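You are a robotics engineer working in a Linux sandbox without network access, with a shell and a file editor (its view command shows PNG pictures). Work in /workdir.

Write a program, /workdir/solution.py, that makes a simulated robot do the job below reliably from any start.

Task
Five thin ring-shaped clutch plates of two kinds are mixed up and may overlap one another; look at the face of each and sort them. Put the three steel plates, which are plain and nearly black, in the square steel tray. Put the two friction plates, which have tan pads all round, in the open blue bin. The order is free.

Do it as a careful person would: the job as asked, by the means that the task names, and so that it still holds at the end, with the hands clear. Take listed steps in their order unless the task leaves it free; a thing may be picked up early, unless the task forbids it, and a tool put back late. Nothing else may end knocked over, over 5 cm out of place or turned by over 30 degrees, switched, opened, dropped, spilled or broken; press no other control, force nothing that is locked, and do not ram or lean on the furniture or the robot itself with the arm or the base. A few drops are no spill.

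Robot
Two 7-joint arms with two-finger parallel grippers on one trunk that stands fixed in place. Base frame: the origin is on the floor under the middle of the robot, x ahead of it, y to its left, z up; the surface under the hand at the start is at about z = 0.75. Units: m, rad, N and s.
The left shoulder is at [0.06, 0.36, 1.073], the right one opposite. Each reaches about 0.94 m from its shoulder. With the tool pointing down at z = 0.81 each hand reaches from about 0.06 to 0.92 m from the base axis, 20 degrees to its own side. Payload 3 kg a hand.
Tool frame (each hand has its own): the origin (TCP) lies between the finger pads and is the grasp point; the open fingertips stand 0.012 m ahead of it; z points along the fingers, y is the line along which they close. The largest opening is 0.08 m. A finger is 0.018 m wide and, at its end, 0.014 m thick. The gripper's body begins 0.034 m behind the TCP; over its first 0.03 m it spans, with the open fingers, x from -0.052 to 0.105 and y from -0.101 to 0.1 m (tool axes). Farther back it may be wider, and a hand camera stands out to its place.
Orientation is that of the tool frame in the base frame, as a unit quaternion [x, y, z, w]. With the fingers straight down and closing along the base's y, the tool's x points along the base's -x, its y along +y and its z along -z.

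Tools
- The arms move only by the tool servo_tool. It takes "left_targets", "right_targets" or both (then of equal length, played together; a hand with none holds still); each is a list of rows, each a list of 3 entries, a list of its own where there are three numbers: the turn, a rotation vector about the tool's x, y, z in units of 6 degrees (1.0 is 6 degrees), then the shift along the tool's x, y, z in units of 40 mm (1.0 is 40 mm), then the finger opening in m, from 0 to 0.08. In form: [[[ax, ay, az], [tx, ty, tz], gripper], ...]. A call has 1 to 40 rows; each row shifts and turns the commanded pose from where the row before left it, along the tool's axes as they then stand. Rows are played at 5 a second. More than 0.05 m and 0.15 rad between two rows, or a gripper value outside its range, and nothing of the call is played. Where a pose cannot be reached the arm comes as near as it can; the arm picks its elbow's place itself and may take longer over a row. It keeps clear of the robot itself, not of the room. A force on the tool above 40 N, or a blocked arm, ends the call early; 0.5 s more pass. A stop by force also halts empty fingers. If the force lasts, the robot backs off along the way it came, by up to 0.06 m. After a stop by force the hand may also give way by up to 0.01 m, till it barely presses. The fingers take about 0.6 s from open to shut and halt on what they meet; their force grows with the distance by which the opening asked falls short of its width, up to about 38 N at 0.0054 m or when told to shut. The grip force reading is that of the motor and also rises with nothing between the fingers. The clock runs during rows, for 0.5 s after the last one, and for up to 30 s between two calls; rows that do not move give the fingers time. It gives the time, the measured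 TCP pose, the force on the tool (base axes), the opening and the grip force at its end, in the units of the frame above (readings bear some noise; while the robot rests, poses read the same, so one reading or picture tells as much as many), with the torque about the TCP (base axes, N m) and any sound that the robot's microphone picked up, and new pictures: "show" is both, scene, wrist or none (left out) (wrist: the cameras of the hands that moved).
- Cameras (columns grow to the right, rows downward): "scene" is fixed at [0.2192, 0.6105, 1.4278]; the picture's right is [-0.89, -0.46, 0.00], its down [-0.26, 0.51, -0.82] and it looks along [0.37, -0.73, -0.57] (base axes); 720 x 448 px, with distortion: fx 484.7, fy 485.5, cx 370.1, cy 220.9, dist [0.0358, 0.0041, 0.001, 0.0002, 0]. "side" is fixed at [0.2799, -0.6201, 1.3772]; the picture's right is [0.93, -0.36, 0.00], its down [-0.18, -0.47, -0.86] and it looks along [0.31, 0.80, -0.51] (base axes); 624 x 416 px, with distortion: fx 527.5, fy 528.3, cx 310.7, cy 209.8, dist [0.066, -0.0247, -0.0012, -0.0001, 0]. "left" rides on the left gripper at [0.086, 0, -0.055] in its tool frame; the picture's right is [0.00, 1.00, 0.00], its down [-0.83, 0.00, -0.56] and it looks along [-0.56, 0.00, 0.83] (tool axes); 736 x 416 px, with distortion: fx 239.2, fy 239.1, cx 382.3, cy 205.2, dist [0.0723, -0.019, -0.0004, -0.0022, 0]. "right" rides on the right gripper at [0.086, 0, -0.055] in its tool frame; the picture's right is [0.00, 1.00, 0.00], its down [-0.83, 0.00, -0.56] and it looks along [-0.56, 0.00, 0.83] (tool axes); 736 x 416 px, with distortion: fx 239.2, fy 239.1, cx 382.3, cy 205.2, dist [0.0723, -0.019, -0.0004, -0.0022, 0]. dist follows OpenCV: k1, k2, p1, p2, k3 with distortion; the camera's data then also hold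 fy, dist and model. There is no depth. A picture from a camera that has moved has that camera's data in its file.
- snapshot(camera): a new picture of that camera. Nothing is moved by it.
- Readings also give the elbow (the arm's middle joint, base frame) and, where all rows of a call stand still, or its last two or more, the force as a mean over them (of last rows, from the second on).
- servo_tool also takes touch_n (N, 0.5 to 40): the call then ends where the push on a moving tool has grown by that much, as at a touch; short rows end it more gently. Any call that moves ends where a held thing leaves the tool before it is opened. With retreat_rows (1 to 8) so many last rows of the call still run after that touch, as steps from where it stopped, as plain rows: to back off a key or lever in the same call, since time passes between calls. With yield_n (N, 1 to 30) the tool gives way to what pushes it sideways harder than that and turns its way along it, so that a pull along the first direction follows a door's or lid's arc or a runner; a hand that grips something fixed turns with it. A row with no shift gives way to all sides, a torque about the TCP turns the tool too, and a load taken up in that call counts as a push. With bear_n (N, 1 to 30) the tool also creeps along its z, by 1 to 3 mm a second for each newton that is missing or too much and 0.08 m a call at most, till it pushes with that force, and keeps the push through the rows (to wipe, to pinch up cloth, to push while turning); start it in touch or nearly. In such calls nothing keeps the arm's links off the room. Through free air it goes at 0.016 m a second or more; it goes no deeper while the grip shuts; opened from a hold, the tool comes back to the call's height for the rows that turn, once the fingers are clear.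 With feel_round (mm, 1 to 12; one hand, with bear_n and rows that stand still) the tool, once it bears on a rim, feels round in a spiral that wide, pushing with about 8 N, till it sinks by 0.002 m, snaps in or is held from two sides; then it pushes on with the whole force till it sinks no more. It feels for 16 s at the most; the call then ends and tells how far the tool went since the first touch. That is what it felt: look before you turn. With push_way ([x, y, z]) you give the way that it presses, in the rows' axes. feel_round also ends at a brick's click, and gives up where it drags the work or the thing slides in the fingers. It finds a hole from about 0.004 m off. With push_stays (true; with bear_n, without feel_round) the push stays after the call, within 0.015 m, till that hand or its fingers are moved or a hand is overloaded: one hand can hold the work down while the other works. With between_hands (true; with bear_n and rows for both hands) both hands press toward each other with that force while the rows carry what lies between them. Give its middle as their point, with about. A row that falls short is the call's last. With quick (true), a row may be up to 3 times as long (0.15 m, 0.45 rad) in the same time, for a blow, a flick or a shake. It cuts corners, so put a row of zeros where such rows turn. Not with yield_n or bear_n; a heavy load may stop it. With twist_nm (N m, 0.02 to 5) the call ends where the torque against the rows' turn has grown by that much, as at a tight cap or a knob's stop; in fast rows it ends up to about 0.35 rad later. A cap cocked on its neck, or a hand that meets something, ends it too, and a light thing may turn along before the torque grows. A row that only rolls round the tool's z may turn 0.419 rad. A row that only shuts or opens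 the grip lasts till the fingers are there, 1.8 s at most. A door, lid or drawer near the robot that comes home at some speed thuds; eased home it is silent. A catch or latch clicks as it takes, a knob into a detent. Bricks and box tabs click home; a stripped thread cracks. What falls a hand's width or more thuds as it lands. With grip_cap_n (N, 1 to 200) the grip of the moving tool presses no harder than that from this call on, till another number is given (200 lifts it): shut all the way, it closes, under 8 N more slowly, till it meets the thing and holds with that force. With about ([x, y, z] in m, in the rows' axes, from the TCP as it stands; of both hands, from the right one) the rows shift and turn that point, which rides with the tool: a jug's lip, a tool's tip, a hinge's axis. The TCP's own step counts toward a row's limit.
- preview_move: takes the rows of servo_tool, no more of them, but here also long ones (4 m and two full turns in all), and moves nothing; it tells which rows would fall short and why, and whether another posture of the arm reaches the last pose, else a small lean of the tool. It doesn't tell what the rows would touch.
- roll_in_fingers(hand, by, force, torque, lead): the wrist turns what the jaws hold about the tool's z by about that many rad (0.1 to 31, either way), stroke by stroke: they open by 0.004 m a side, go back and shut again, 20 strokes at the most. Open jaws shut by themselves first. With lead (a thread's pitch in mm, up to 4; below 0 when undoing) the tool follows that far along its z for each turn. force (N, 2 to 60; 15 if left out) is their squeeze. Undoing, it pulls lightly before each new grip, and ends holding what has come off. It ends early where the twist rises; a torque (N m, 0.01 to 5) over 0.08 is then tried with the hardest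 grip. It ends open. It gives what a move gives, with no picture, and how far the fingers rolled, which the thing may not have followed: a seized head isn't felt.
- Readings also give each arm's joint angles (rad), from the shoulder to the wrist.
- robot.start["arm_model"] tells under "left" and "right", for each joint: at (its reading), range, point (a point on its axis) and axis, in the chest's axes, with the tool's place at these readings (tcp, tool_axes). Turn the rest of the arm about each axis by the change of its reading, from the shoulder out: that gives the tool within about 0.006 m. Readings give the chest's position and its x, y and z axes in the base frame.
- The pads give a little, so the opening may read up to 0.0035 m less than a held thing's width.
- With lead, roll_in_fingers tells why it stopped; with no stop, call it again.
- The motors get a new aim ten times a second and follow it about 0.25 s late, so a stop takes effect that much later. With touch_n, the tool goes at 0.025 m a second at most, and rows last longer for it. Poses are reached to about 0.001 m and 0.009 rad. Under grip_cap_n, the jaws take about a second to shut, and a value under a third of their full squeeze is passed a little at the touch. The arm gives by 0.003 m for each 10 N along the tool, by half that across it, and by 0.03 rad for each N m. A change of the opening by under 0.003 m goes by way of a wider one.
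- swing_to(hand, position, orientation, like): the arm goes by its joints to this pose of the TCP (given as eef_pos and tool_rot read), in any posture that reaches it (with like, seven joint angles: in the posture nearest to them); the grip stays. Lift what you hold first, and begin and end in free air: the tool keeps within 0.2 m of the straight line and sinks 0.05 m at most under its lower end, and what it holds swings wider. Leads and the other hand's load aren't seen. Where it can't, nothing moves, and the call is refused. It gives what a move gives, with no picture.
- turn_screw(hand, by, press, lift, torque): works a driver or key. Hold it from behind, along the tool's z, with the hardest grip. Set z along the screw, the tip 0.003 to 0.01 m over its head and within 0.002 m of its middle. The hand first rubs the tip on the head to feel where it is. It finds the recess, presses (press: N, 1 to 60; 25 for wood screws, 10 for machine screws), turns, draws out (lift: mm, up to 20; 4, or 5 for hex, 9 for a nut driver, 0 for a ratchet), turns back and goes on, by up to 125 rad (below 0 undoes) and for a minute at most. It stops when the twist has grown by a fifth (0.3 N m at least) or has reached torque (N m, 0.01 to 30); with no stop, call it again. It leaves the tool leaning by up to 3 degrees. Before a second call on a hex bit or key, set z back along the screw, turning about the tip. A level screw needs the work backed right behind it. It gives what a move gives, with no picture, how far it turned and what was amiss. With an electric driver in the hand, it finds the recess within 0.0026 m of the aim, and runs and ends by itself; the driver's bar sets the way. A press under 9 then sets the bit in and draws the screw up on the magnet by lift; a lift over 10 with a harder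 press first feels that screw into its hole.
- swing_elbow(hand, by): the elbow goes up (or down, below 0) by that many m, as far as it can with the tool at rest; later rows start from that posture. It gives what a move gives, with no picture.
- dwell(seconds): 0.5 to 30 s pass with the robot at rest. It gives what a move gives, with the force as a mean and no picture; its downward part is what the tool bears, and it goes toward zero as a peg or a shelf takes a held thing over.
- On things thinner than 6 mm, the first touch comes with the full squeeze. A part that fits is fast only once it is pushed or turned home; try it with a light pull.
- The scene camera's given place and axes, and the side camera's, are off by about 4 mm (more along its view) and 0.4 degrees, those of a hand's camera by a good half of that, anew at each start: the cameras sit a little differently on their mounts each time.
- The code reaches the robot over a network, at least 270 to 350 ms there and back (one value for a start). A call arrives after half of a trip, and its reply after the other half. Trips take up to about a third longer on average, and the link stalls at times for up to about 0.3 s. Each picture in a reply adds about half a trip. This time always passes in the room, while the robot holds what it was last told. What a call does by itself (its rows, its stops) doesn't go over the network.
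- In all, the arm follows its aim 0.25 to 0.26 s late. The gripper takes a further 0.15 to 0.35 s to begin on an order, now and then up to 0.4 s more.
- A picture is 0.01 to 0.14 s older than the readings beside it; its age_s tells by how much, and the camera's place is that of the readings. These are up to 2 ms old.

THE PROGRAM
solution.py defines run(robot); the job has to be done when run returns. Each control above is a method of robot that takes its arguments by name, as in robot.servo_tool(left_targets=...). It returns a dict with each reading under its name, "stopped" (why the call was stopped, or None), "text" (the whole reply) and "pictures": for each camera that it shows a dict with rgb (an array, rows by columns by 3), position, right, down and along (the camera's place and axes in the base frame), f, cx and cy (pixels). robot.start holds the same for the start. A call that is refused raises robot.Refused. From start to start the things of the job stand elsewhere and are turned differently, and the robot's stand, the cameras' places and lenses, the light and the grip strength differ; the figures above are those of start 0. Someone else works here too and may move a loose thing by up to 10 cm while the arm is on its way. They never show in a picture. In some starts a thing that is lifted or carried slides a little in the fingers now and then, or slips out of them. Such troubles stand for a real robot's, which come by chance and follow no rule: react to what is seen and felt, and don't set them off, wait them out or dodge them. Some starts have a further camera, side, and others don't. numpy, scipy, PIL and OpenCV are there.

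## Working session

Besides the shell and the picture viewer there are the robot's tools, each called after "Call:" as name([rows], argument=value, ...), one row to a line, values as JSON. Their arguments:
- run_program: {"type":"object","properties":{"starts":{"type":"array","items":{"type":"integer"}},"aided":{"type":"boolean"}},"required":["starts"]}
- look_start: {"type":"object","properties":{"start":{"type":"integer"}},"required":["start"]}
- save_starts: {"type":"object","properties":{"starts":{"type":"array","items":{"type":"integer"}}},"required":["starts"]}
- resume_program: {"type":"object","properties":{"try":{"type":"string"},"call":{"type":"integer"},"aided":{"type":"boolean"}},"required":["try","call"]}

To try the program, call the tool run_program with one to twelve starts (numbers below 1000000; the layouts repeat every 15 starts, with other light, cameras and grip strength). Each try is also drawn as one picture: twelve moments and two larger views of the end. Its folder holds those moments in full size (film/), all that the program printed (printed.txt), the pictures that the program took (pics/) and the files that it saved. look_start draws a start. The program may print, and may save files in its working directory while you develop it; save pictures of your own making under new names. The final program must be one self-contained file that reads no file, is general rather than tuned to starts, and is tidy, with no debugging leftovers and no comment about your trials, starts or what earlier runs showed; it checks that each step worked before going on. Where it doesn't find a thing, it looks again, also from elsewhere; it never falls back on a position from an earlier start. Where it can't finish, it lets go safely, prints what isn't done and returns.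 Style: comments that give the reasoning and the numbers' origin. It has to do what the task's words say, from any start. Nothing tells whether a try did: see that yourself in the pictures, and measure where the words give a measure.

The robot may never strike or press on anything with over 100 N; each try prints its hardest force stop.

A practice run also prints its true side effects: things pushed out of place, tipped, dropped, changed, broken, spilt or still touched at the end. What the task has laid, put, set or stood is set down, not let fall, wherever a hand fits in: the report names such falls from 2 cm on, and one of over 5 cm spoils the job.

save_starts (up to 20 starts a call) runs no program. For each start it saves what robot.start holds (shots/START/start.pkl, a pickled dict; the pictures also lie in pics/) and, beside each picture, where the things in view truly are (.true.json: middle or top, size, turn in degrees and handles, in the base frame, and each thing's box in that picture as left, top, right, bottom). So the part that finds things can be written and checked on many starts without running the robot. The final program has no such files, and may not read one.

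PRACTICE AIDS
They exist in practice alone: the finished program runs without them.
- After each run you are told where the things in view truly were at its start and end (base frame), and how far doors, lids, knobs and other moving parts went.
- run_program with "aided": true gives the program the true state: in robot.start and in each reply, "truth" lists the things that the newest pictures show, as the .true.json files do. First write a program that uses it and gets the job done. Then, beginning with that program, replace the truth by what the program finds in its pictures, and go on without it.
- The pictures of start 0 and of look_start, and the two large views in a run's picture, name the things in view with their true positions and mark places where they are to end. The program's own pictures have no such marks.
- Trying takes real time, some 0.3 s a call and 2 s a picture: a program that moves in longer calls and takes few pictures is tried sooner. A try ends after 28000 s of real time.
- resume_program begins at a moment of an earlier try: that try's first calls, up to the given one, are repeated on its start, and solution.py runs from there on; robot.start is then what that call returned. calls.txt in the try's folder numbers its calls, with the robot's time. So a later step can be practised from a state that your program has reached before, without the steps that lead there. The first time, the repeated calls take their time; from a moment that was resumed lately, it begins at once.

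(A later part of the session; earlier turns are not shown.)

```bash
cd /workdir; echo == 8; awk '/back_out/{f=1} f' runs/017_start8/log.txt | grep -vE "survey|park|fit_bin|find_tray" | cut -c1-150 | head -42; for s in 4 12; do echo == $s; grep -B22 -A3 "left the tool" runs/017_start$s/log.txt | grep -vE "survey|park|fit_bin|find_tray|covered" | cut -c1-150 | head -26; done
```

```text
== 8
48.8 back_out l 19 [ 0.5007 -0.0611  0.8074] w 0.0549 f 0.1 F [0.4, 0.4, 0.0] 
49.9 back_out l 1 [ 0.5018 -0.0604  0.8099] w 0.0549 f 0.0 F [0.6, -0.4, 0.2] 
51.2 back_out l 2 [ 0.5003 -0.0576  0.7819] w 0.0549 f 0.1 F [-0.4, 0.7, 0.6] 
56.6 back_out l 24 [ 0.4994 -0.0584  0.7623] w 0.0549 f 0.0 F [-0.2, 0.0, 0.0] stopped in row 23 (left hand): the force on the tool changed by as much
57.9 set_grip l 1 [ 0.5002 -0.058   0.7625] w 0.0403 f 0.1 F [-0.2, 0.2, 0.4] 
61.0 rise l 11 [ 0.5    -0.0572  0.9806] w 0.0403 f 0.1 F [-0.4, 0.4, 0.0] 
   find_plates f(0.498,-0.012)0.77 s(0.498,0.039)0.67 f(0.498,0.089)0.71 s(0.498,0.135)0.72
   find_plates f(0.500,-0.009)0.87 s(0.500,0.040)0.77 f(0.500,0.090)0.82 s(0.500,0.139)0.68
   find_plates f(0.497,-0.012)0.72 s(0.498,0.039)0.73 f(0.498,0.088)0.73 s(0.498,0.139)0.56
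   find_plates f(0.500,-0.008)0.82 s(0.500,0.039)0.67 f(0.500,0.091)0.73 s(0.501,0.138)0.60
   find_plates f(0.499,-0.012)0.78 s(0.499,0.039)0.74 f(0.499,0.088)0.73 s(0.499,0.137)0.75
   find_plates f(0.500,-0.009)0.87 s(0.500,0.040)0.77 f(0.500,0.090)0.76 s(0.502,0.140)0.55
   covered 0.14
   covered 1.75
   covered 1.0
   covered 0.0
   grasp_yaws [30, 0, -30, -15, 15]
89.4 pick l 5 [0.5284 0.1378 0.961 ] w 0.0801 f 0.0 F [-0.8, -0.7, 0.3] 
LOOK 10 pick
   find_plates f(0.499,0.089)0.80 s(0.499,0.137)0.82
92.6 pick l 8 [0.4995 0.137  0.9179] w 0.0357 f 0.0 F [-0.6, 0.1, -0.3] 
94.7 pick l 5 [0.5    0.1372 0.83  ] w 0.0357 f 0.0 F [-0.3, 0.4, 1.0] 
LOOK 11 pick
   find_plates f(0.500,0.090)0.79 s(0.500,0.139)0.56
98.3 pick l 11 [0.4984 0.1383 0.7762] w 0.0357 f 0.0 F [-0.1, 0.4, -0.6] 
102.5 feel_down l 20 [0.4982 0.1383 0.7624] w 0.0357 f 0.1 F [0.4, -0.9, 1.0] stopped in row 16 (left hand): the force on the tool changed by as much 
104.7 set_grip l 4 [0.4981 0.1384 0.7626] w 0.0517 f 0.0 F [-0.1, -0.1, -0.4] 
106.6 pick l 5 [0.4981 0.1381 0.782 ] w 0.0517 f 0.1 F [-0.4, 0.3, -1.0] 
   route_round [([0.498, 0.138], 30), ([0.498, 0.138], 0), ([0.498, 0.348], 0), ([0.548, 0.348], 30)]
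108.0 lay_in_tray l 2 [0.4979 0.1387 0.809 ] w 0.0517 f 0.0 F [-0.8, -0.8, -1.0] 
110.3 lay_in_tray l 7 [0.4992 0.1378 0.8085] w 0.0517 f 0.0 F [-0.1, 0.6, -0.9] 
113.4 lay_in_tray l 11 [0.4971 0.3498 0.8093] w 0.0517 f 0.1 F [-0.1, -0.1, -1.0] 
115.7 lay_in_tray l 7 [0.5481 0.3468 0.8075] w 0.0517 f 0.0 F [0.2, -0.4, -2.3] 
LOOK 12 layintray
123.9 feel_down l 48 [0.5488 0.3472 0.7767] w 0.0518 f 0.0 F [0.6, 0.8, 0.4] stopped in row 34 (left hand): the force on the tool changed by as much a
125.9 set_grip l 1 [0.5481 0.3468 0.7771] w 0.0405 f 0.1 F [0.0, -0.4, 1.0] 
128.4 rise l 8 [0.5488 0.3473 0.9203] w 0.0405 f 0.1 F [-0.8, -0.4, -0.6] 
LOOK 13 countinside
   find_plates s(0.548,0.348)0.68 s(0.553,0.368)0.55
   find_plates s(0.546,0.348)0.60
   find_plates 
   find_plates s(0.570,0.297)0.56 s(0.550,0.368)0.68
== 4
   find_plates f(0.497,0.090)0.86 s(0.498,0.140)0.85 s(0.702,0.203)0.73 s(0.720,0.213)0.81
   find_plates f(0.497,0.090)0.84 s(0.497,0.136)0.83 s(0.719,0.213)0.72
   grasp_yaws [0, -15, 15, -30, -45]
243.2 pick r 10 [0.527  0.0901 0.9626] w 0.0802 f 0.0 F [-0.4, 0.0, 1.1] 
LOOK 30 pick
   find_plates f(0.498,0.090)0.90 s(0.498,0.139)0.77
246.3 pick r 5 [0.4969 0.042  0.9194] w 0.0265 f 0.1 F [0.3, -0.1, -0.5] 
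248.2 pick r 5 [0.498  0.0409 0.8291] w 0.0265 f 0.0 F [-0.1, 0.1, 0.0] 
LOOK 31 pick
   find_plates f(0.499,0.090)0.90 s(0.498,0.136)0.58
251.8 pick r 11 [0.4982 0.043  0.7767] w 0.0265 f 0.1 F [0.5, -0.2, 1.3] 
253.0 pick r 1 [0.4994 0.0408 0.7759] w 0.0265 f 0.0 F [0.5, 0.2, -0.4] 
257.3 feel_down r 19 [0.499  0.0401 0.7625] w 0.0265 f 0.1 F [0.6, -0.4, -0.5] stopped in row 17 (right hand): the force on the tool changed by as muc
258.7 set_grip r 1 [0.4992 0.0412 0.7623] w 0.0109 f 24.1 F [-0.7, -0.3, 0.9] 
260.6 pick r 5 [0.4992 0.0393 0.778 ] w 0.0 f 16.6 F [-0.6, -0.5, 0.8] stopped in row 5 (right hand): the held thing left the tool; the commanded pose
261.9 set_grip r 1 [0.4993 0.0395 0.7783] w 0.0201 f 0.1 F [0.3, -0.3, -0.2] 
264.9 rise r 11 [0.4991 0.0387 0.9804] w 0.0201 f 0.1 F [-0.5, 0.4, 0.3] 
== 12
   find_plates f(0.546,0.042)0.79 s(0.548,0.090)0.81 s(0.708,0.143)0.69 s(0.712,0.166)0.72
   find_plates f(0.546,0.043)0.79 s(0.548,0.089)0.84 s(0.711,0.170)0.71
   grasp_yaws [-15, 15, 0, -30, -45]
323.7 pick r 9 [0.5739 0.0421 0.9603] w 0.0798 f 0.1 F [-0.4, 0.2, -0.1] 
LOOK 38 pick
   find_plates f(0.547,0.043)0.89 s(0.549,0.089)0.77
326.6 pick r 6 [ 0.5364 -0.0033  0.9193] w 0.0263 f 0.1 F [0.2, -0.1, -0.1] 
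328.4 pick r 5 [ 0.5337 -0.0042  0.829 ] w 0.0263 f 0.0 F [0.2, 1.1, 0.4] 
LOOK 39 pick
   find_plates f(0.548,0.043)0.85 s(0.548,0.088)0.69
332.2 pick r 11 [ 0.5349 -0.0038  0.7765] w 0.0263 f 0.1 F [-0.4, -0.2, -1.2] 
336.3 feel_down r 20 [ 0.535  -0.0039  0.7624] w 0.0262 f 0.0 F [0.2, -0.7, 1.0] stopped in row 16 (right hand): the force on the tool changed by as m
337.8 set_grip r 1 [ 0.535  -0.0039  0.7624] w 0.01 f 41.6 F [-0.9, -0.4, -0.9] 
339.7 pick r 5 [ 0.5345 -0.0033  0.7822] w 0.01 f 42.2 F [-0.6, 0.3, -0.5] 
342.2 lay_in_bin r 8 [ 0.5349 -0.0031  0.9207] w 0.0096 f 41.6 F [-0.1, -0.1, -1.3] 
345.3 lay_in_bin r 13 [ 0.6683 -0.1485  0.9189] w 0.0 f 31.7 F [0.6, -2.0, -0.5] stopped in row 11 (right hand): the held thing left the tool; the com
346.6 set_grip r 1 [ 0.6675 -0.1463  0.9199] w 0.0197 f 0.1 F [-1.4, 0.5, -0.2] 
348.5 rise r 5 [ 0.6671 -0.1465  0.9796] w 0.0197 f 0.0 F [1.1, -0.2, -0.4] 
```

```bash
cd /workdir && cat dev/build.sh && wc -l src/*.py && cat src/a_head.py src/b_view.py src/c_plates.py
```

```text
#!/bin/bash
cd /workdir; cat src/[a-g]_*.py > solution.py
if [ -n "$1" ]; then
  sed -i 's/^    return tray$/    _score[0] = best; return tray/; s/^    return found if share/    _score[0] = share; return found if share/' solution.py
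  cat dev/wrap.py >> solution.py
  [ "$1" != dev ] && cat dev/$1.py >> solution.py
fi
python3 -c "import ast;ast.parse(open('/workdir/solution.py').read())" && wc -l solution.py
   97 src/a_head.py
  100 src/b_view.py
   95 src/c_plates.py
  116 src/d_boxes.py
  110 src/e_plan.py
  124 src/f_arm.py
  187 src/g_job.py
  829 total
"""Sort five clutch plates: the steel ones into the tray, the friction ones into the bin.

Each round surveys the bench with both hand cameras, takes the plate that lies on top
and sets it down in its container.  A steel plate is held from inside its hole and is
carried low.  A friction plate is pinched across its rim: the hand does not fit into the
bin, so it leans over the bin's wall until the plate's far edge rests on the floor.

Lengths are in m and angles in degrees.  The sizes of the things and of the hand are
measured from camera pictures, unless the robot's data sheet is named.
"""
from dataclasses import dataclass

import cv2
import numpy as np
from scipy.ndimage import maximum_filter, uniform_filter1d
from scipy.optimize import minimize
from scipy.spatial.transform import Rotation

STEEL, FRICTION = "steel", "friction"
WANTED = {STEEL: 3, FRICTION: 2}

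BENCH = 0.75                    # height of the work top (data sheet)
FLOOR = BENCH + 0.004           # floor of either container; also the mean height of piled plates
AREA = (0.36, 1.0, -0.62, 0.62)  # x and y limits of what the arms can reach on the bench

OUTER = 0.0533                  # outer radius of both kinds of plate
TEETH = 0.0413                  # radius of a steel plate's toothed hole
RIM = 0.0485                    # radius of the middle of a friction plate's rim
BEATS = 36                      # pads, or teeth, round one plate

TRAY_HALF, TRAY_TOP = 0.084, BENCH + 0.04
BIN_HALF, BIN_TOP = np.array([0.074, 0.117]), BENCH + 0.125
BIN_FRONT = BENCH + 0.07        # top of the low wall at the bin's open end, its own -y

TIP = 0.012                     # the fingertips stand this far ahead of the TCP (data sheet)
DOWN = np.diag([-1.0, 1.0, -1.0])  # fingers down, closing along y, camera on the robot's side
UP = np.array([0.0, 0.0, 1.0])


def turn(axis, degrees):
    return Rotation.from_euler(axis, degrees, degrees=True).as_matrix()


def upright(yaw):
    return turn("z", yaw) @ DOWN


def above(place, z):
    return np.array([place[0], place[1], z])


def apart(a, b):
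    """Level distance between two places."""
    return float(np.hypot(a[0] - b[0], a[1] - b[1]))


def wrap(angle, period):
    return (angle + period / 2) % period - period / 2


class Trouble(Exception):
    """A step did not work; the round is given up and the bench is surveyed anew."""


@dataclass(eq=False)
class Plate:
    kind: str
    centre: np.ndarray
    score: float
    view: "View"


@dataclass(eq=False)
class Box:
    """The tray or the bin; its centre lies on the bench."""
    centre: np.ndarray
    yaw: float
    half: np.ndarray
    top: float

    def local(self, points):
        return (np.asarray(points) - self.centre) @ turn("z", self.yaw)

    def world(self, points):
        return np.asarray(points) @ turn("z", self.yaw).T + self.centre

    def holds(self, place):
        # A plate inside has its centre at least its radius, less some slack, from the walls.
        return bool((np.abs(self.local(place)[:2]) < self.half - 0.03).all())

    def gap(self, points, hollow=False):
        """Least distance of the points from the solid box, or from its walls alone."""
        q = self.local(points)
        level = (np.abs(q[..., :2]) - self.half).max(-1)
        level = np.abs(level + 0.002) - 0.002 if hollow else level
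        return float(np.maximum(level, q[..., 2] + BENCH - self.top).min())


# ---------------------------------------------------------------- pictures

class View:
    """A hand camera's picture, read at points in space."""

    def __init__(self, picture, tcp, tool, opening, mount_error=(0, 0, 0)):
        self.tcp, self.tool, self.opening = tcp, tool, opening
        self.eye = np.array(picture["position"], float) + tool @ mount_error
        self.axes = np.array([picture["right"], picture["down"], picture["along"]], float)
        self.focal = np.array([picture["f"], picture.get("fy", picture["f"])])
        self.middle = np.array([picture["cx"], picture["cy"]])
        self.dist = picture.get("dist", [0] * 5)
        self.rgb = np.asarray(picture["rgb"])[..., :3].astype(np.float32)
        # Logarithms make contrast independent of exposure; 20 keeps the grain of black down.
        self.log = np.log(self.rgb + 20)
        self.grey = self.log.mean(2)
        self.free = self._unhidden()

    def _unhidden(self):
        """Mask of the pixels that the fingers and the gripper's body leave free."""
        free = np.ones(self.grey.shape, np.uint8)
        # Sections through one finger, with 2 mm to spare: (inner y, outer y, z).
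        sections = [(-0.002, 0.016, 0.014), (-0.002, 0.018, -0.008), (0.004, 0.035, -0.04)]
        for side in (-1, 1):
            for pair in (sections[:2], sections[1:]):
                corners = np.array([[x, side * (self.opening / 2 + y), z] for x in (-0.011, 0.011)
                                    for inner, outer, z in pair for y in (inner, outer)])
                outline = self.pixels(self.tcp + corners @ self.tool.T).astype(np.int32)
                cv2.fillConvexPoly(free, cv2.convexHull(outline), 0)
        free[int(self.middle[1] + 0.76 * self.focal[1]):] = 0
        return free

    def pixels(self, points):
        q = (points - self.eye) @ self.axes.T
        depth = np.maximum(q[..., 2], 1e-3)
        # The lens model folds back far outside the picture, so such rays are clipped.
        x, y = np.clip(q[..., 0] / depth, -1.9, 1.9), np.clip(q[..., 1] / depth, -1.3, 1.3)
        k1, k2, p1, p2, k3 = self.dist
        r2 = x * x + y * y
        gain = 1 + r2 * (k1 + r2 * (k2 + r2 * k3))
        u = x * gain + 2 * p1 * x * y + p2 * (r2 + 2 * x * x)
        v = y * gain + p1 * (r2 + 2 * y * y) + 2 * p2 * x * y
        return (np.stack([u, v], -1) * self.focal + self.middle).astype(np.float32)

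    def read(self, image, points):
        """Values of the image at a 2-D array of points, and which of them are in sight."""
        at = self.pixels(points)
        values = cv2.remap(image, at, None, cv2.INTER_LINEAR, borderMode=cv2.BORDER_REPLICATE)
        return values, cv2.remap(self.free, at, None, cv2.INTER_NEAREST) > 0


def level_grid(area, z, step):
    x, y = np.meshgrid(np.arange(*area[:2], step), np.arange(*area[2:], step), indexing="ij")
    return np.stack([x, y, np.full_like(x, z)], -1)


def around(place, reach):
    return place[0] - reach, place[0] + reach, place[1] - reach, place[1] + reach


def edge_field(view, grid, floor, spread=0.0):
    """Edge directions as (cos, sin) of the doubled angle, near 1 long for any clear edge.

    Glare turns black steel white, so neither an edge's sign nor its strength counts.
    """
    image, seen = view.read(view.log, grid)
    image = cv2.GaussianBlur(image, (0, 0), 1.0)
    gx, gy = cv2.Sobel(image, -1, 0, 1, scale=1 / 8), cv2.Sobel(image, -1, 1, 0, scale=1 / 8)
    products = np.stack([(gx * gx).mean(2), (gy * gy).mean(2), (gx * gy).mean(2)], -1)
    if spread:   # merges the two flanks of a thin line
        products = cv2.GaussianBlur(products, (0, 0), spread)
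    xx, yy, xy = np.moveaxis(products, -1, 0)
    seen = cv2.erode(seen.astype(np.uint8), np.ones((5, 5), np.uint8))
    weight = seen / (xx + yy + floor ** 2)
    return (xx - yy) * weight, 2 * xy * weight, seen


def find_mount_error(view):
    """Where the camera really sits on the hand, from the seams of the two finger pads.

    Each dark pad meets its light finger in a V that shows against any background.  The
    camera is shifted until both Vs lie where the fingers' shape puts them.
    """
    t = np.linspace(0.001, 0.014, 14)[:, None]
    corner = np.array([0.0088, view.opening / 2 + 0.009, -0.0053])
    seam = np.vstack([corner + t * [0, 0, 1], corner - t * [1, 0, 0]])
    seam = np.vstack([seam, seam * [1, -1, 1]])
    outward = np.sign(seam) * [0, 0.0008, 0]
    best = np.zeros(3)
    for span, step in ((0.009, 0.001), (0.001, 0.0002)):
        steps = np.arange(-span, span + step / 2, step)
        shifts = best + np.stack(np.meshgrid(steps, steps, steps), -1).reshape(-1, 3)
        light, dark = (view.read(view.grey, view.tcp + (line - shifts[:, None]) @ view.tool.T)[0]
                       for line in (seam + outward, seam - outward))
        contrast = np.minimum(light - dark, 0.9).reshape(len(shifts), 4, -1).mean(2)
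        index = np.argmax(contrast.mean(1) + contrast.min(1))
        best = shifts[index]
    return best if contrast[index].min() > 0.3 else np.zeros(3)


# ---------------------------------------------------------------- plates

ANGLES = np.radians(np.arange(360))
CIRCLE = np.stack([np.cos(ANGLES), np.sin(ANGLES), 0 * ANGLES], -1)
PAD_RADII = np.array([0.046, 0.0475, 0.049, 0.0505])
TOOTH_RADII = TEETH + np.array([-0.001, 0, 0.001])


def beat(view, centre, radii):
    """The 36-fold pattern along a circle, for each degree a phasor up to 1 long."""
    values, seen = view.read(view.grey, centre + radii[:, None, None] * CIRCLE)
    period = 360 // BEATS
    wave = values.mean(0)
    wave = 2 * (wave - uniform_filter1d(wave, period, mode="wrap")) * np.exp(-1j * BEATS * ANGLES)
    wave = uniform_filter1d(wave, period, mode="wrap")
    return wave / (np.abs(wave) + 0.04) * seen.all(0)   # 0.04: ripple of grain alone


def find_plates(view, area=AREA):
    """Plates that lie about level, each with its kind read from its face.

    Friction plates are found by their ring of pads, steel ones by two concentric edges
    round a face without pads.  The map has one pixel to the millimetre.
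    """
    grid = level_grid(area, FLOOR, 0.001)
    kx, ky = np.mgrid[-58:59, -58:59] * 0.001
    radius, angle = np.hypot(kx, ky), np.arctan2(ky, kx)

    def match(image, ring, wave):
        kernel = (ring * wave / ring.sum()).astype(np.float32)
        return cv2.filter2D(image.astype(np.float32), -1, kernel, borderType=cv2.BORDER_CONSTANT)

    def edge_at(r):
        ring = np.exp(-0.5 * ((radius - r) / 0.0008) ** 2)
        return match(cos2, ring, np.cos(2 * angle)) + match(sin2, ring, np.sin(2 * angle))

    def peaks(response, least):
        i, j = np.nonzero((response == maximum_filter(response, 9)) & (response > least))
        return sorted(zip(i, j), key=lambda at: -response[at])[:20]

    cos2, sin2, seen = edge_field(view, grid, 0.03)
    edges = edge_at(OUTER) + 0.5 * edge_at(TEETH)
    grey = view.read(view.grey, grid)[0]
    fine = (grey - cv2.GaussianBlur(grey, (0, 0), 3)) * seen
    band = 1.0 * (np.abs(radius - RIM) <= 0.003)
    pads = np.hypot(match(fine, band, np.cos(BEATS * angle)), match(fine, band, np.sin(BEATS * angle)))

    # Scores are about the share of the circle that fits; chance patterns stay below 0.45.
    found = [Plate(FRICTION, grid[at], abs(beat(view, grid[at], PAD_RADII).mean()), view)
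             for at in peaks(pads, 0.03)]
    for at in peaks(edges, 0.5):
        if abs(beat(view, grid[at], PAD_RADII).mean()) < 0.3:
            teeth = abs(beat(view, grid[at], TOOTH_RADII).mean())
            found.append(Plate(STEEL, grid[at], (edges[at] + 0.5 * teeth) / 1.65, view))
    return distinct([plate for plate in found if plate.score > 0.5])


def distinct(plates):
    """Keep the best sighting of each plate; a ring also echoes up to 2 cm off its centre."""
    kept = []
    for plate in sorted(plates, key=lambda p: -p.score):
        if all(other.kind != plate.kind or apart(other.centre, plate.centre) > 0.02 for other in kept):
            kept.append(plate)
    return kept


def pads_showing(plate, other):
    """Share of a friction plate's pad pattern that shows where another plate crosses it."""
    view = plate.view
    points = plate.centre + np.linspace(0.045, 0.0515, 8)[:, None, None] * CIRCLE
    grey, seen = view.read(view.grey, points)
    phase = np.angle(beat(view, plate.centre, PAD_RADII).mean())
    pattern = np.broadcast_to(np.cos(BEATS * ANGLES + phase), grey.shape)
    off = np.abs(np.linalg.norm(points - other.centre, axis=-1) - 0.048)
    side = np.cross(other.centre - plate.centre, points - plate.centre)[..., 2] > 0
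    shares = []
    for half in (side & seen, ~side & seen):   # two rings cross twice, in different light
        crossing, beside = half & (off < 0.004), half & (off > 0.008) & (off < 0.025)
        if crossing.sum() > 20 and beside.sum() > 20:
            there, nearby = (np.polyfit(pattern[part], grey[part], 1)[0] for part in (crossing, beside))
            shares.append(np.clip(there / max(nearby, 0.05), 0, 1))
    return float(np.mean(shares)) if shares else 0.5


def covered(plate, plates):
    """About how many plates are seen to lie on this one.  Steel on steel cannot be told."""
    count = 0.0
    for other in plates:
        if other is not plate and apart(other.centre, plate.centre) < 2 * OUTER:
            signs = [1 - pads_showing(plate, other)] if plate.kind == FRICTION else []
            signs += [pads_showing(other, plate)] if other.kind == FRICTION else []
            count += max(0.0, 2 * np.mean(signs) - 1) if signs else 0.0
    return count
```

```bash
cd /workdir && cat src/d_boxes.py src/e_plan.py
```

```text
# ---------------------------------------------------------------- tray and bin

def find_tray(views, area=AREA, yaws=range(0, 90, 3), least=0.43):
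    """The square whose four sides best follow edges at the height of the tray's rim, or None.

    Three perfect sides score 0.375, so for the usual least score all four have to show.
    """
    step = 0.002
    half, straight = round(TRAY_HALF / step), 65   # 13 cm of a side are straight, the corners round
    # The rim's shine and the shade under it are centred 5 mm below its top.
    grid = level_grid(np.add(area, [-0.12, 0.12, -0.12, 0.12]), TRAY_TOP - 0.005, step)
    fields = sum(np.stack(edge_field(view, grid, 0.04, spread=1.3), -1) for view in views)
    allowed = np.zeros(grid.shape[:2], np.float32)
    allowed[60:-60, 60:-60] = 1
    fields = np.dstack([fields, allowed]).astype(np.float32)
    size = int(np.hypot(*allowed.shape))
    best, tray = least, None
    for yaw in yaws:   # turn the map so that the sides run along its rows and columns
        spin = turn("z", -yaw)[:2, :2]
        warp = np.c_[spin, np.array(allowed.shape[::-1]) / 2 - spin @ [size / 2, size / 2]]
        cos2, sin2, seen, inside = cv2.split(
            cv2.warpAffine(fields, warp, (size, size), flags=cv2.INTER_LINEAR | cv2.WARP_INVERSE_MAP))
        across = cv2.addWeighted(cos2, np.cos(np.radians(2 * yaw)), sin2, np.sin(np.radians(2 * yaw)), 0)
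        sides = []
        for axis, sign, window in ((0, 1, (straight, 1)), (1, -1, (1, straight))):
            line = sign * cv2.blur(across, window) / np.maximum(cv2.blur(seen, window), 0.6)
            sides += [np.roll(line, half, axis), np.roll(line, -half, axis)]
        score = (sum(sides) / 4 + np.minimum.reduce(sides)) / 2 * inside
        _, peak, _, at = cv2.minMaxLoc(score)
        if peak > best:
            centre = grid[0, 0, :2] + step * (warp @ [*at, 1])[::-1]
            best, tray = peak, Box(above(centre, BENCH), yaw, np.full(2, TRAY_HALF), TRAY_TOP)
    return tray


def blueness(view):
    """1 on the bin's saturated blue, 0 on greys, browns and the bench's teal legs."""
    red, green, blue = np.moveaxis(cv2.GaussianBlur(view.rgb, (0, 0), 0.7), -1, 0)
    share = (blue - np.maximum(red, green)) / (blue + np.maximum(red, green) + 10)
    return np.clip((share - 0.06) / 0.12, 0, 1).astype(np.float32)


def bin_parts():
    """Corners of the bin's convex parts in its own frame."""
    (x, y), top, low = BIN_HALF, BIN_TOP - BENCH, BIN_FRONT - BENCH
    spans = [((-x + 0.002, x - 0.002), (-y, y - 0.004), (0, low)),   # body, up to the low front
             ((-x, x), (y - 0.01, y), (top, top))]                   # rear rim
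    parts = [[[a, b, c] for a in xs for b in ys for c in zs] for xs, ys, zs in spans]
    parts[1] += [[side * (x - 0.002), y - 0.005, 0] for side in (-1, 1)]
    for side in (-1, 1):   # side wall, and the 11 mm by which it turns in at the open end
        parts.append([[side * (x - dx), b, top] for dx in (0, 0.004) for b in (-y, y)]
                     + [[side * (x - 0.002), b, 0] for b in (-y, y - 0.005)])
        parts.append([[side * (x - dx), dy - y, z] for dx in (0.002, 0.011) for dy in (0, 0.003) for z in (low, top)])
    return [np.array(part, float) for part in parts]


BIN_PARTS = bin_parts()


class BinOutline:
    """Compares the bin's outline, as one camera would see it, with the blue in its picture."""

    def __init__(self, view, near, step):
        self.eye, self.step = view.eye, step
        grid = level_grid(around(self.flatten(above(near, BENCH + 0.06)), 0.22), BIN_TOP, step)
        self.origin = grid[0, 0, :2]
        blue, self.seen = view.read(blueness(view), grid)
        self.blue = (2 * blue - 1) * self.seen
        # Summed over the outline, this peaks where the blue falls off most steeply, which
        # no threshold or colour cast shifts.
        chroma = view.read(view.rgb[..., 2] - view.rgb[..., :2].mean(2), grid)[0]
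        seen = self.seen.astype(np.float32)
        mean = cv2.GaussianBlur(chroma * seen, (0, 0), 3) / (cv2.GaussianBlur(seen, (0, 0), 3) + 1e-6)
        self.slope = (chroma - mean) * seen

    def flatten(self, points):
        """Where the rays to these points pass the height of the bin's rim."""
        scale = (self.eye[2] - BIN_TOP) / (self.eye[2] - points[..., 2:])
        return self.eye[:2] + (points[..., :2] - self.eye[:2]) * scale

    def draw(self, box):
        mask = np.zeros(self.seen.shape, np.uint8)
        for part in BIN_PARTS:
            corners = (self.flatten(box.world(part)) - self.origin)[:, ::-1] / self.step
            cv2.fillConvexPoly(mask, cv2.convexHull(np.round(corners * 16).astype(np.int32)), 1, shift=4)
        return mask > 0


def fit_bin(views, near, yaws):
    """The bin, fitted by its outline from a first guess, or None."""
    def box(pose):
        return Box(np.array([pose[0], pose[1], BENCH]), pose[2], BIN_HALF, BIN_TOP)

    def climb(outlines, votes, pose, size):
        simplex = np.vstack([pose, pose + size * np.diag([1, 1, 500])])
        return minimize(lambda p: -sum(getattr(o, votes)[o.draw(box(p))].sum() for o in outlines), pose,
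                        method="Nelder-Mead", options={"initial_simplex": simplex, "maxfev": 120})

    coarse = [BinOutline(view, near, 0.003) for view in views]
    pose = min((climb(coarse, "blue", np.array([near[0], near[1], yaw]), 0.02) for yaw in yaws),
               key=lambda result: result.fun).x
    fine = [BinOutline(view, pose, 0.001) for view in views]
    found = box(climb(fine, "slope", climb(fine, "blue", pose, 0.003).x, 0.002).x)
    inside = np.concatenate([o.blue[o.draw(found) & o.seen] for o in fine])
    share = (1 + inside.sum() / max(inside.size, 5000)) / 2   # of at least 50 square centimetres
    return found if share > 2 / 3 else None   # a pinched plate hides up to a quarter of the blue


def find_bin(views):
    """The bin is the one large blue patch over the bench."""
    grid = level_grid(AREA, BENCH + 0.06, 0.005)
    blue = sum(np.multiply(*view.read(blueness(view), grid)) for view in views)
    blue = cv2.GaussianBlur(blue, (0, 0), 10)
    return fit_bin(views, grid[np.unravel_index(blue.argmax(), blue.shape)], range(0, 360, 45))


# ---------------------------------------------------------------- room for the hand

OPEN = 0.08
# Fingers' opening on the way down: 9 mm short of the teeth, or 8 mm off either side of the rim.
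READY = {STEEL: 0.036, FRICTION: 0.026}
# The fingers meet the teeth at an opening of 0.0525.  Spread fast or far, they flip the plate off.
SPREAD = (0.041, 0.046, 0.0505, 0.055)
CARRY = TRAY_TOP + TIP + 0.007    # just over the tray's rim, and under 5 cm above the bench
CLEAR = BIN_TOP + TIP + 0.033     # fingertips, and a drooping plate, pass over the bin
SLACK = 0.004                     # error in a container's place: half a degree, seen from 0.45 m


def slab(xs, ys, z):
    x, y = np.meshgrid(*(np.linspace(a, b, 2 + int((b - a) / 0.006)) for a, b in (xs, ys)))
    return np.stack([x, y, np.full_like(x, z)], -1).reshape(-1, 3)


def hand_points(opening):
    """Undersides of the hand's parts in the tool's frame."""
    tips, knuckles = opening / 2 + 0.014, opening / 2 + 0.026
    return np.vstack([slab((-0.009, 0.009), (-tips, tips), TIP),
                      slab((-0.01, 0.01), (-knuckles, knuckles), -0.008),
                      slab((-0.021, 0.021), (-0.101, 0.101), -0.034),   # body
                      slab((-0.052, 0.112), (-0.016, 0.016), -0.042),   # camera and the box opposite
                      slab((-0.044, 0.044), (-0.044, 0.044), -0.108)])  # wrist


def bin_side(bin_):
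    """On which side along the tool's y a pinched plate must lie to point into the bin."""
    return 1 if abs(wrap(bin_.yaw, 360)) <= 90 else -1


def in_hand(kind, bin_):
    """The centre of a held plate in the tool's frame."""
    return np.array([0, bin_side(bin_) * RIM if kind == FRICTION else 0, TIP - 0.003])


def grasp_pose(plate, yaw, bin_, z):
    tool = upright(yaw)
    return above(plate.centre - tool @ in_hand(plate.kind, bin_), z), tool


def grasp_yaws(plate, plates, tray, bin_, failed):
    """Turns of the hand with room for it, first those whose fingers miss the other plates."""
    inner, outer = (READY[STEEL] / 2, TEETH) if plate.kind == STEEL else (0.005, READY[FRICTION] / 2 + 0.014)
    swept = np.vstack([slab((-0.009, 0.009), ys, 0) for ys in ((inner, outer), (-outer, -inner))])
    hand = hand_points(SPREAD[-1] if plate.kind == STEEL else READY[FRICTION])
    merit = {}
    for yaw in range(-135, 136, 15):
        tcp, tool = grasp_pose(plate, yaw, bin_, BENCH + TIP)
        room = min(bin_.gap(tcp + hand @ tool.T), tray.gap(tcp + hand @ tool.T, hollow=True))
        # With teeth and lugs, a rim reaches 9 mm to either side of its middle.
        free = [np.abs(np.linalg.norm((tcp + swept @ tool.T - other.centre)[:, :2], axis=1) - RIM).min() - 0.009
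                for other in plates if other is not plate]
        if room > SLACK:
            merit[yaw] = min(room, 0.012) + min([0.005, *free]) - 4e-5 * abs(yaw) - 0.001 * failed.count(yaw)
    return sorted(merit, key=merit.get, reverse=True)


def tray_goal(tray, bin_, count):
    """The TCP and the hand's yaw for the next steel plate, at carrying height."""
    # Plates go 22 mm apart, so that each can still be seen; that leaves 1 cm to the walls.
    spot = above(tray.world(turn("z", 90 * count) @ [0.011, 0.011, 0]), CARRY)

    def merit(yaw):   # only over the tray itself is there sure to be no clutter
        hand = spot + hand_points(SPREAD[-1]) @ upright(yaw).T
        overhang = (np.abs(tray.local(hand)[:, :2]) - tray.half).max()
        return min(bin_.gap(hand), 0.03) - 0.2 * max(overhang, 0) - 3e-5 * abs(yaw)

    return spot, max(range(-90, 91, 15), key=merit)


def route_round(bin_, start, goal):
    """Pairs of TCP and yaw from start to goal that pass the bin on the robot's side of it."""
    bulk = np.vstack([hand_points(SPREAD[-1]), OUTER * CIRCLE[::10] + TIP * UP])

    def room(leg):
        (a, yaw_a), (b, yaw_b) = leg
        return min(bin_.gap(a + s * (b - a) + bulk @ upright(yaw_a + s * (yaw_b - yaw_a)).T)
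                   for s in np.linspace(0, 1, 2 + int(apart(a, b) / 0.03 + abs(yaw_b - yaw_a) / 15)))

    (x0, y0, z), (x1, y1, _) = start[0], goal[0]
    routes = []
    for back in np.arange(0, 0.11, 0.02):
        for aside in (0, 0.04, -0.04):
            route = [start, *((np.array([min(x0, x1) - back, y, z]), 0) for y in (y0, y1 + aside)), goal]
            least = min(0.025, *map(room, zip(route, route[1:])))
            if least > SLACK:   # going back leads towards the bench's edge, so it has to gain room
                routes.append((least - 0.03 * back - 0.01 * abs(aside), route))
    if not routes:
        raise Trouble("there is no room to pass the bin")
    return max(routes, key=lambda pair: pair[0])[1]


def over_bin(bin_):
    """From here the camera sees the whole bin, past a pinched plate."""
    return above(bin_.world([-0.005 * bin_side(bin_), -0.06, 0]), CLEAR), upright(wrap(bin_.yaw, 180))


def lean_pose(bin_, z):
    """The hand's pose with the pinched plate's centre at this height in the bin.

    The numbers are those that bring a model of the hand deepest through the bin's open
    end: turned by 14 degrees for the camera to pass a side wall, and leaning by 43.
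    """
    side = bin_side(bin_)
    tool = upright(wrap(bin_.yaw, 180) + 14 * side) @ turn("x", 43 * side)
    return above(bin_.world([-0.0045 * side, -0.025, 0]), z) - tool @ in_hand(FRICTION, bin_), tool
```

```bash
cd /workdir && cat src/f_arm.py src/g_job.py
```

```text
# ---------------------------------------------------------------- moving

class Arm:
    """One arm and its camera.  Moves start from the measured pose, as one may fall short."""

    def __init__(self, robot, name, readings):
        self.robot, self.name, self.readings = robot, name, readings
        self.side = 1 if name == "left" else -1
        self.grip = OPEN
        self.mount_error = None
        self.load = None     # the kind of plate that the fingers were set on
        self.trail = []      # the poses by which that plate has come

    @property
    def tcp(self):
        return np.array(self.readings[f"{self.name}_eef_pos"])

    @property
    def tool(self):
        return Rotation.from_quat(self.readings[f"{self.name}_tool_rot"]).as_matrix()

    @property
    def width(self):
        return self.readings[f"{self.name}_grip_width"]

    def holds(self):
        """Teeth keep the spread fingers 2.5 mm short; a rim is 10 mm wide, 15 at a lug."""
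        return 0.05 < self.width < SPREAD[-1] - 0.001 if self.load == STEEL else 0.006 < self.width < 0.018

    def look(self):
        picture = self.robot.snapshot(camera=self.name)["pictures"][self.name]
        if self.mount_error is None:
            self.mount_error = find_mount_error(View(picture, self.tcp, self.tool, self.width))
        return View(picture, self.tcp, self.tool, self.width, self.mount_error)

    def spin_to(self, tool):
        return Rotation.from_matrix(self.tool.T @ tool).as_rotvec(degrees=True)

    def rows(self, poses):
        """Steps from pose to pose in the tool's axes, in units of 6 degrees and 40 mm."""
        return [[(Rotation.from_matrix(tool.T @ next_tool).as_rotvec(degrees=True) / 6).tolist(),
                 (tool.T @ (next_tcp - tcp) / 0.04).tolist(), self.grip]
                for (tcp, tool), (next_tcp, next_tool) in zip([(self.tcp, self.tool), *poses], poses)]

    def reaches(self, poses):
        reply = self.robot.preview_move(**{f"{self.name}_targets": self.rows(poses)})
        return not reply.get(f"{self.name} hand would fall short")

    def play(self, rows, **options):
        """Returns why the robot stopped early, or None."""
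        for first in range(0, len(rows), 40):
            try:
                self.readings.update(self.robot.servo_tool(
                    **{f"{self.name}_targets": rows[first:first + 40]}, show="none", **options))
            except self.robot.Refused as why:
                return str(why)
            if self.readings["stopped"]:
                return self.readings["stopped"]
        return None

    def set_grip(self, *openings):
        self.grip = openings[-1]
        for _ in range(3):   # a fingertip that scrapes the bench can set off a stop, which halts it
            if not self.play([[[0, 0, 0], [0, 0, 0], opening] for opening in openings]):
                return

    def glide(self, tcp, tool, step=0.04, **options):
        """One straight move.  It eases in and out, unless it feels for a touch."""
        shift, spin = tcp - self.tcp, self.spin_to(tool)
        shares = np.ones(int(max(np.linalg.norm(shift) / step, np.linalg.norm(spin) / 7)) + 1)
        if len(shares) > 2 and not options:
            shares = np.r_[1 / 3, 2 / 3, shares[2:], 2 / 3, 1 / 3]
        poses = [(self.tcp + s * shift, self.tool @ Rotation.from_rotvec(s * spin, degrees=True).as_matrix())
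                 for s in np.cumsum(shares) / shares.sum()]
        return self.play(self.rows(poses), **options)

    def go(self, tcp, tool, step=0.04, within=0.004, **options):
        """Move to a pose, and check that the hand got there with all that it carried."""
        for _ in range(3):
            stopped = self.glide(tcp, tool, step, **options)
            if stopped:
                raise Trouble(stopped)
            if self.load and not self.holds():
                raise Trouble(f"the {self.load} plate is not in the fingers")
            miss = np.linalg.norm(tcp - self.tcp)
            if miss < within and np.linalg.norm(self.spin_to(tool)) < 1:
                break
        if miss > within + 0.002 or np.linalg.norm(self.spin_to(tool)) > 2:
            raise Trouble(f"the {self.name} hand fell short of its goal")
        if self.load:
            self.trail.append((tcp, tool))

    def feel_down(self, lowest, highest, force=3):
        """Sink by a millimetre a row until a touch, which has to come below the highest TCP height."""
        goal, tool = above(self.tcp, lowest), self.tool
        for _ in range(2):   # so light a touch is close to the noise, so an early one is tried again
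            self.glide(goal, tool, 0.001, touch_n=force)
            if self.tcp[2] < highest:
                return
        raise Trouble(f"the {self.name} hand met something on its way down")

    def let_go(self):
        if self.load:
            self.set_grip(0.04 if self.load == STEEL else 0.02)   # 6 mm off the plate on each side
        self.load, self.trail = None, []

    def rise(self, z=CLEAR):
        self.glide(above(self.tcp, max(z, self.tcp[2])), self.tool, 0.025)

    def park(self):
        """High up and wide of the work, which the other forearm comes down on from above."""
        self.go(np.array([0.5, self.side * 0.42, 1.12]), DOWN, within=0.01)

    def back_out(self):
        """Take a held plate back the way it came, set it down, and lift the hand clear."""
        for pose in reversed(self.trail):
            if self.width < 0.006 or self.glide(*pose, 0.025):
                break
        if self.load and self.width > 0.006:
            self.glide(above(self.tcp, BENCH + TIP - 0.004), self.tool, 0.001, touch_n=3)
        self.let_go()
        self.rise(CLEAR + 0.06)   # a leaning hand hangs this much lower


# ---------------------------------------------------------------- the job

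# TCP (x, y to the arm's own side, z) and pitch for a survey: first the whole bench from
# high up, then from two other places for what glare or the fingers may have hidden.
STATIONS = ((0.55, 0.2, 1.12, 8), (0.64, 0.3, 1.08, 15), (0.47, 0.18, 1.04, 8))
TRIES = 4   # at one plate in one place


class Job:
    def __init__(self, robot):
        readings = dict(robot.start)
        self.arms = [Arm(robot, name, readings) for name in ("left", "right")]
        self.tray = self.bin = None
        self.loose = []                          # plates last seen outside their container
        self.done = {STEEL: 0, FRICTION: 0}      # plates known to be in it
        self.attempts = []                       # (place, yaw of the hand) of each failed round

    def home(self, kind):
        return self.tray if kind == STEEL else self.bin

    def nearer_first(self, box):
        return sorted(self.arms, key=lambda arm: -arm.side * box.centre[1])

    def failed(self, plate):
        return [yaw for place, yaw in self.attempts if apart(place, plate.centre) < 0.02]

    def survey(self):
        """Find both containers and all plates that are still to be sorted."""
        self.tray = self.bin = None
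        plates = []
        for x, y, z, pitch in STATIONS:
            # An arm that has reached across has to leave before the other one comes.
            for arm in sorted(self.arms, key=lambda a: a.side * a.tcp[1]):
                arm.grip = OPEN
                arm.go(np.array([x, arm.side * y, z]), DOWN @ turn("y", pitch), within=0.01)
            views = [arm.look() for arm in self.arms]
            plates = distinct(plates + [plate for view in views for plate in find_plates(view)])
            self.tray, self.bin = self.tray or find_tray(views), self.bin or find_bin(views)
            if self.tray and self.bin:
                self.loose = [plate for plate in plates if not self.home(plate.kind).holds(plate.centre)]
                if all(self.done[kind] + sum(p.kind == kind for p in self.loose) >= WANTED[kind] for kind in WANTED):
                    return
        if not (self.tray and self.bin):
            raise Trouble(f"the {'bin' if self.tray else 'tray'} was not found")

    def next_plate(self):
        """The uppermost plate, unless it has failed too often; lifting a lower one would throw it off."""
        cover = {plate: covered(plate, self.loose) for plate in self.loose}
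        free = [plate for plate in self.loose
                if cover[plate] < min(cover.values()) + 0.4 and len(self.failed(plate)) < TRIES]
        return min(free, key=cover.get, default=None)

    def choose_grasp(self, plate):
        """The arm on the container's side if it reaches, with the other one out of its way."""
        home = self.home(plate.kind)
        end = lean_pose(home, 0.79) if plate.kind == FRICTION else (above(home.centre, CARRY), DOWN)
        yaws = grasp_yaws(plate, self.loose, self.tray, self.bin, self.failed(plate))
        arms = self.nearer_first(home)
        for arm, other in (arms, arms[::-1]):
            other.park()
            for yaw in yaws[:5]:
                if arm.reaches([grasp_pose(plate, yaw, self.bin, z) for z in (CLEAR, BENCH + TIP)] + [end]):
                    return arm, yaw
        raise Trouble(f"neither hand can get at a {plate.kind} plate")

    @staticmethod
    def find_again(plate, view, within):
        """The same plate in a closer view; someone may have moved it meanwhile."""
        for seen in find_plates(view, around(plate.centre, 0.09)):
            if seen.kind == plate.kind and apart(seen.centre, plate.centre) < within:
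                return seen
        raise Trouble(f"the {plate.kind} plate is not where it was")

    def pick(self, arm, plate, yaw):
        # From here the camera looks straight down on the plate, whose height then does not matter.
        arm.go(np.array([min(plate.centre[0] + 0.03, 0.68), plate.centre[1], 0.96]),
               DOWN @ turn("y", 20), within=0.01)
        view = arm.look()
        plate = self.find_again(plate, view, 0.012)
        bin_ = fit_bin([view], self.bin.centre, [self.bin.yaw])
        if bin_ and apart(bin_.centre, self.bin.centre) > 0.015:
            raise Trouble("the bin is not where it was")

        arm.grip = READY[plate.kind]
        arm.go(*grasp_pose(plate, yaw, self.bin, CLEAR))
        arm.go(*grasp_pose(plate, yaw, self.bin, 0.83))   # the lowest view of the whole plate
        plate.centre = (plate.centre + self.find_again(plate, arm.look(), 0.006).centre) / 2
        arm.go(*grasp_pose(plate, yaw, self.bin, BENCH + TIP + 0.014), 0.005, within=0.0012, touch_n=6)
        # The plates are only 2 to 3 mm thick, so the fingertips go down to what they lie on.
        arm.feel_down(BENCH + TIP - 0.005, BENCH + TIP + 0.01)
        arm.load = plate.kind
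        arm.set_grip(*(SPREAD if plate.kind == STEEL else [0.0]))
        arm.go(above(arm.tcp, arm.tcp[2] + 0.02), upright(yaw), 0.007)

    def lay_in_tray(self, arm, yaw, first_try):
        goal = tray_goal(self.tray, self.bin, self.done[STEEL])
        for tcp, yaw in route_round(self.bin, (above(arm.tcp, CARRY), yaw), goal):
            arm.go(tcp, upright(yaw), 0.025, within=0.003)
        # From so low, part of the rim is hidden, so less of it is asked for, and glare must
        # not bar a second try.  Under a plate that misses the tray, its rim is felt as well.
        if first_try and not find_tray([arm.look()], around(self.tray.centre, 0.01),
                                       self.tray.yaw + np.array([-3, 0, 3]), least=0.3):
            raise Trouble("the tray is not where it was")
        arm.feel_down(FLOOR + TIP - 0.006, FLOOR + TIP + 0.011)   # on the floor, or on other plates
        arm.let_go()
        arm.rise()

    def lay_in_bin(self, arm):
        arm.go(above(arm.tcp, CLEAR), arm.tool, 0.025)
        for _ in range(3):   # follow a bin that was moved, until two looks agree
            arm.go(*over_bin(self.bin), 0.025)
            before, self.bin = self.bin, fit_bin([arm.look()], self.bin.centre, [self.bin.yaw])
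            if not self.bin or bin_side(self.bin) != bin_side(before):
                raise Trouble("the bin is not where it was")
            if apart(before.centre, self.bin.centre) < 2 * SLACK:
                break
        else:
            raise Trouble("the bin's place cannot be made out")
        # Leaning, the plate meets the floor with its centre 36 mm above it, 1 cm more if it droops.
        resting = FLOOR + 0.036
        arm.go(*lean_pose(self.bin, 0.9), 0.025, within=0.002)
        arm.go(*lean_pose(self.bin, resting + 0.022), 0.005, within=0.002, touch_n=6)
        z = lean_pose(self.bin, resting)[0][2]
        # In a weak grip the plate turns instead of pushing back, and 6 mm lower the hand meets the bin.
        arm.feel_down(z - 0.004, z + 0.016, force=2)
        # The hand gives way after a touch; the edge has to rest on the floor as the fingers open.
        arm.glide(above(arm.tcp, max(arm.tcp[2] - 0.0025, z - 0.005)), arm.tool, 0.001)
        arm.let_go()
        arm.rise(CLEAR + 0.07)
        arm.go(*over_bin(self.bin), within=0.01)

    def count_inside(self, arm, kind):
        """Plates of this kind that a hand over their container sees in it."""
        home = self.home(kind)
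        plates = find_plates(arm.look(), around(home.centre, 0.14))
        return sum(plate.kind == kind and home.holds(plate.centre) for plate in plates)

    def sort(self, plate):
        arm, yaw = None, None
        try:
            arm, yaw = self.choose_grasp(plate)
            self.pick(arm, plate, yaw)
            if plate.kind == STEEL:
                self.lay_in_tray(arm, yaw, not self.failed(plate))
            else:
                self.lay_in_bin(arm)
            inside = self.count_inside(arm, plate.kind)
            if not inside:
                raise Trouble(f"the {plate.kind} plate is not to be seen where it was laid")
            # Plates that lie on each other look like one, so the felt set-down counts too.
            self.done[plate.kind] = max(self.done[plate.kind] + 1, inside)
        except Trouble as why:
            print(f"Starting over: {why}")
            self.attempts.append((plate.centre, yaw))
            if arm:
                arm.back_out()

    def recount(self, kind):
        """Look into a container from close by: a plate that slipped may have landed in it."""
        home = self.home(kind)
        arm, other = self.nearer_first(home)
        other.park()
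        arm.go(*(over_bin(home) if kind == FRICTION else (above(home.centre, CLEAR), DOWN)), within=0.01)
        self.done[kind] = max(self.done[kind], self.count_inside(arm, kind))
        arm.park()


def run(robot):
    job = Job(robot)
    try:
        job.survey()
        for _ in range(TRIES * sum(WANTED.values())):
            plate = job.next_plate()
            if plate is None:
                break
            job.sort(plate)
            job.survey()
        for kind in WANTED:
            if job.done[kind] < WANTED[kind]:
                job.recount(kind)
    except Trouble as why:
        print(f"Stopping: {why}")
    for kind, name in ((STEEL, "tray"), (FRICTION, "bin")):
        left = max(WANTED[kind] - job.done[kind], sum(plate.kind == kind for plate in job.loose))
        print(f"Not done: {left} {kind} plate(s) not seen in the {name}." if left > 0
              else f"The {kind} plates are in the {name}.")
```

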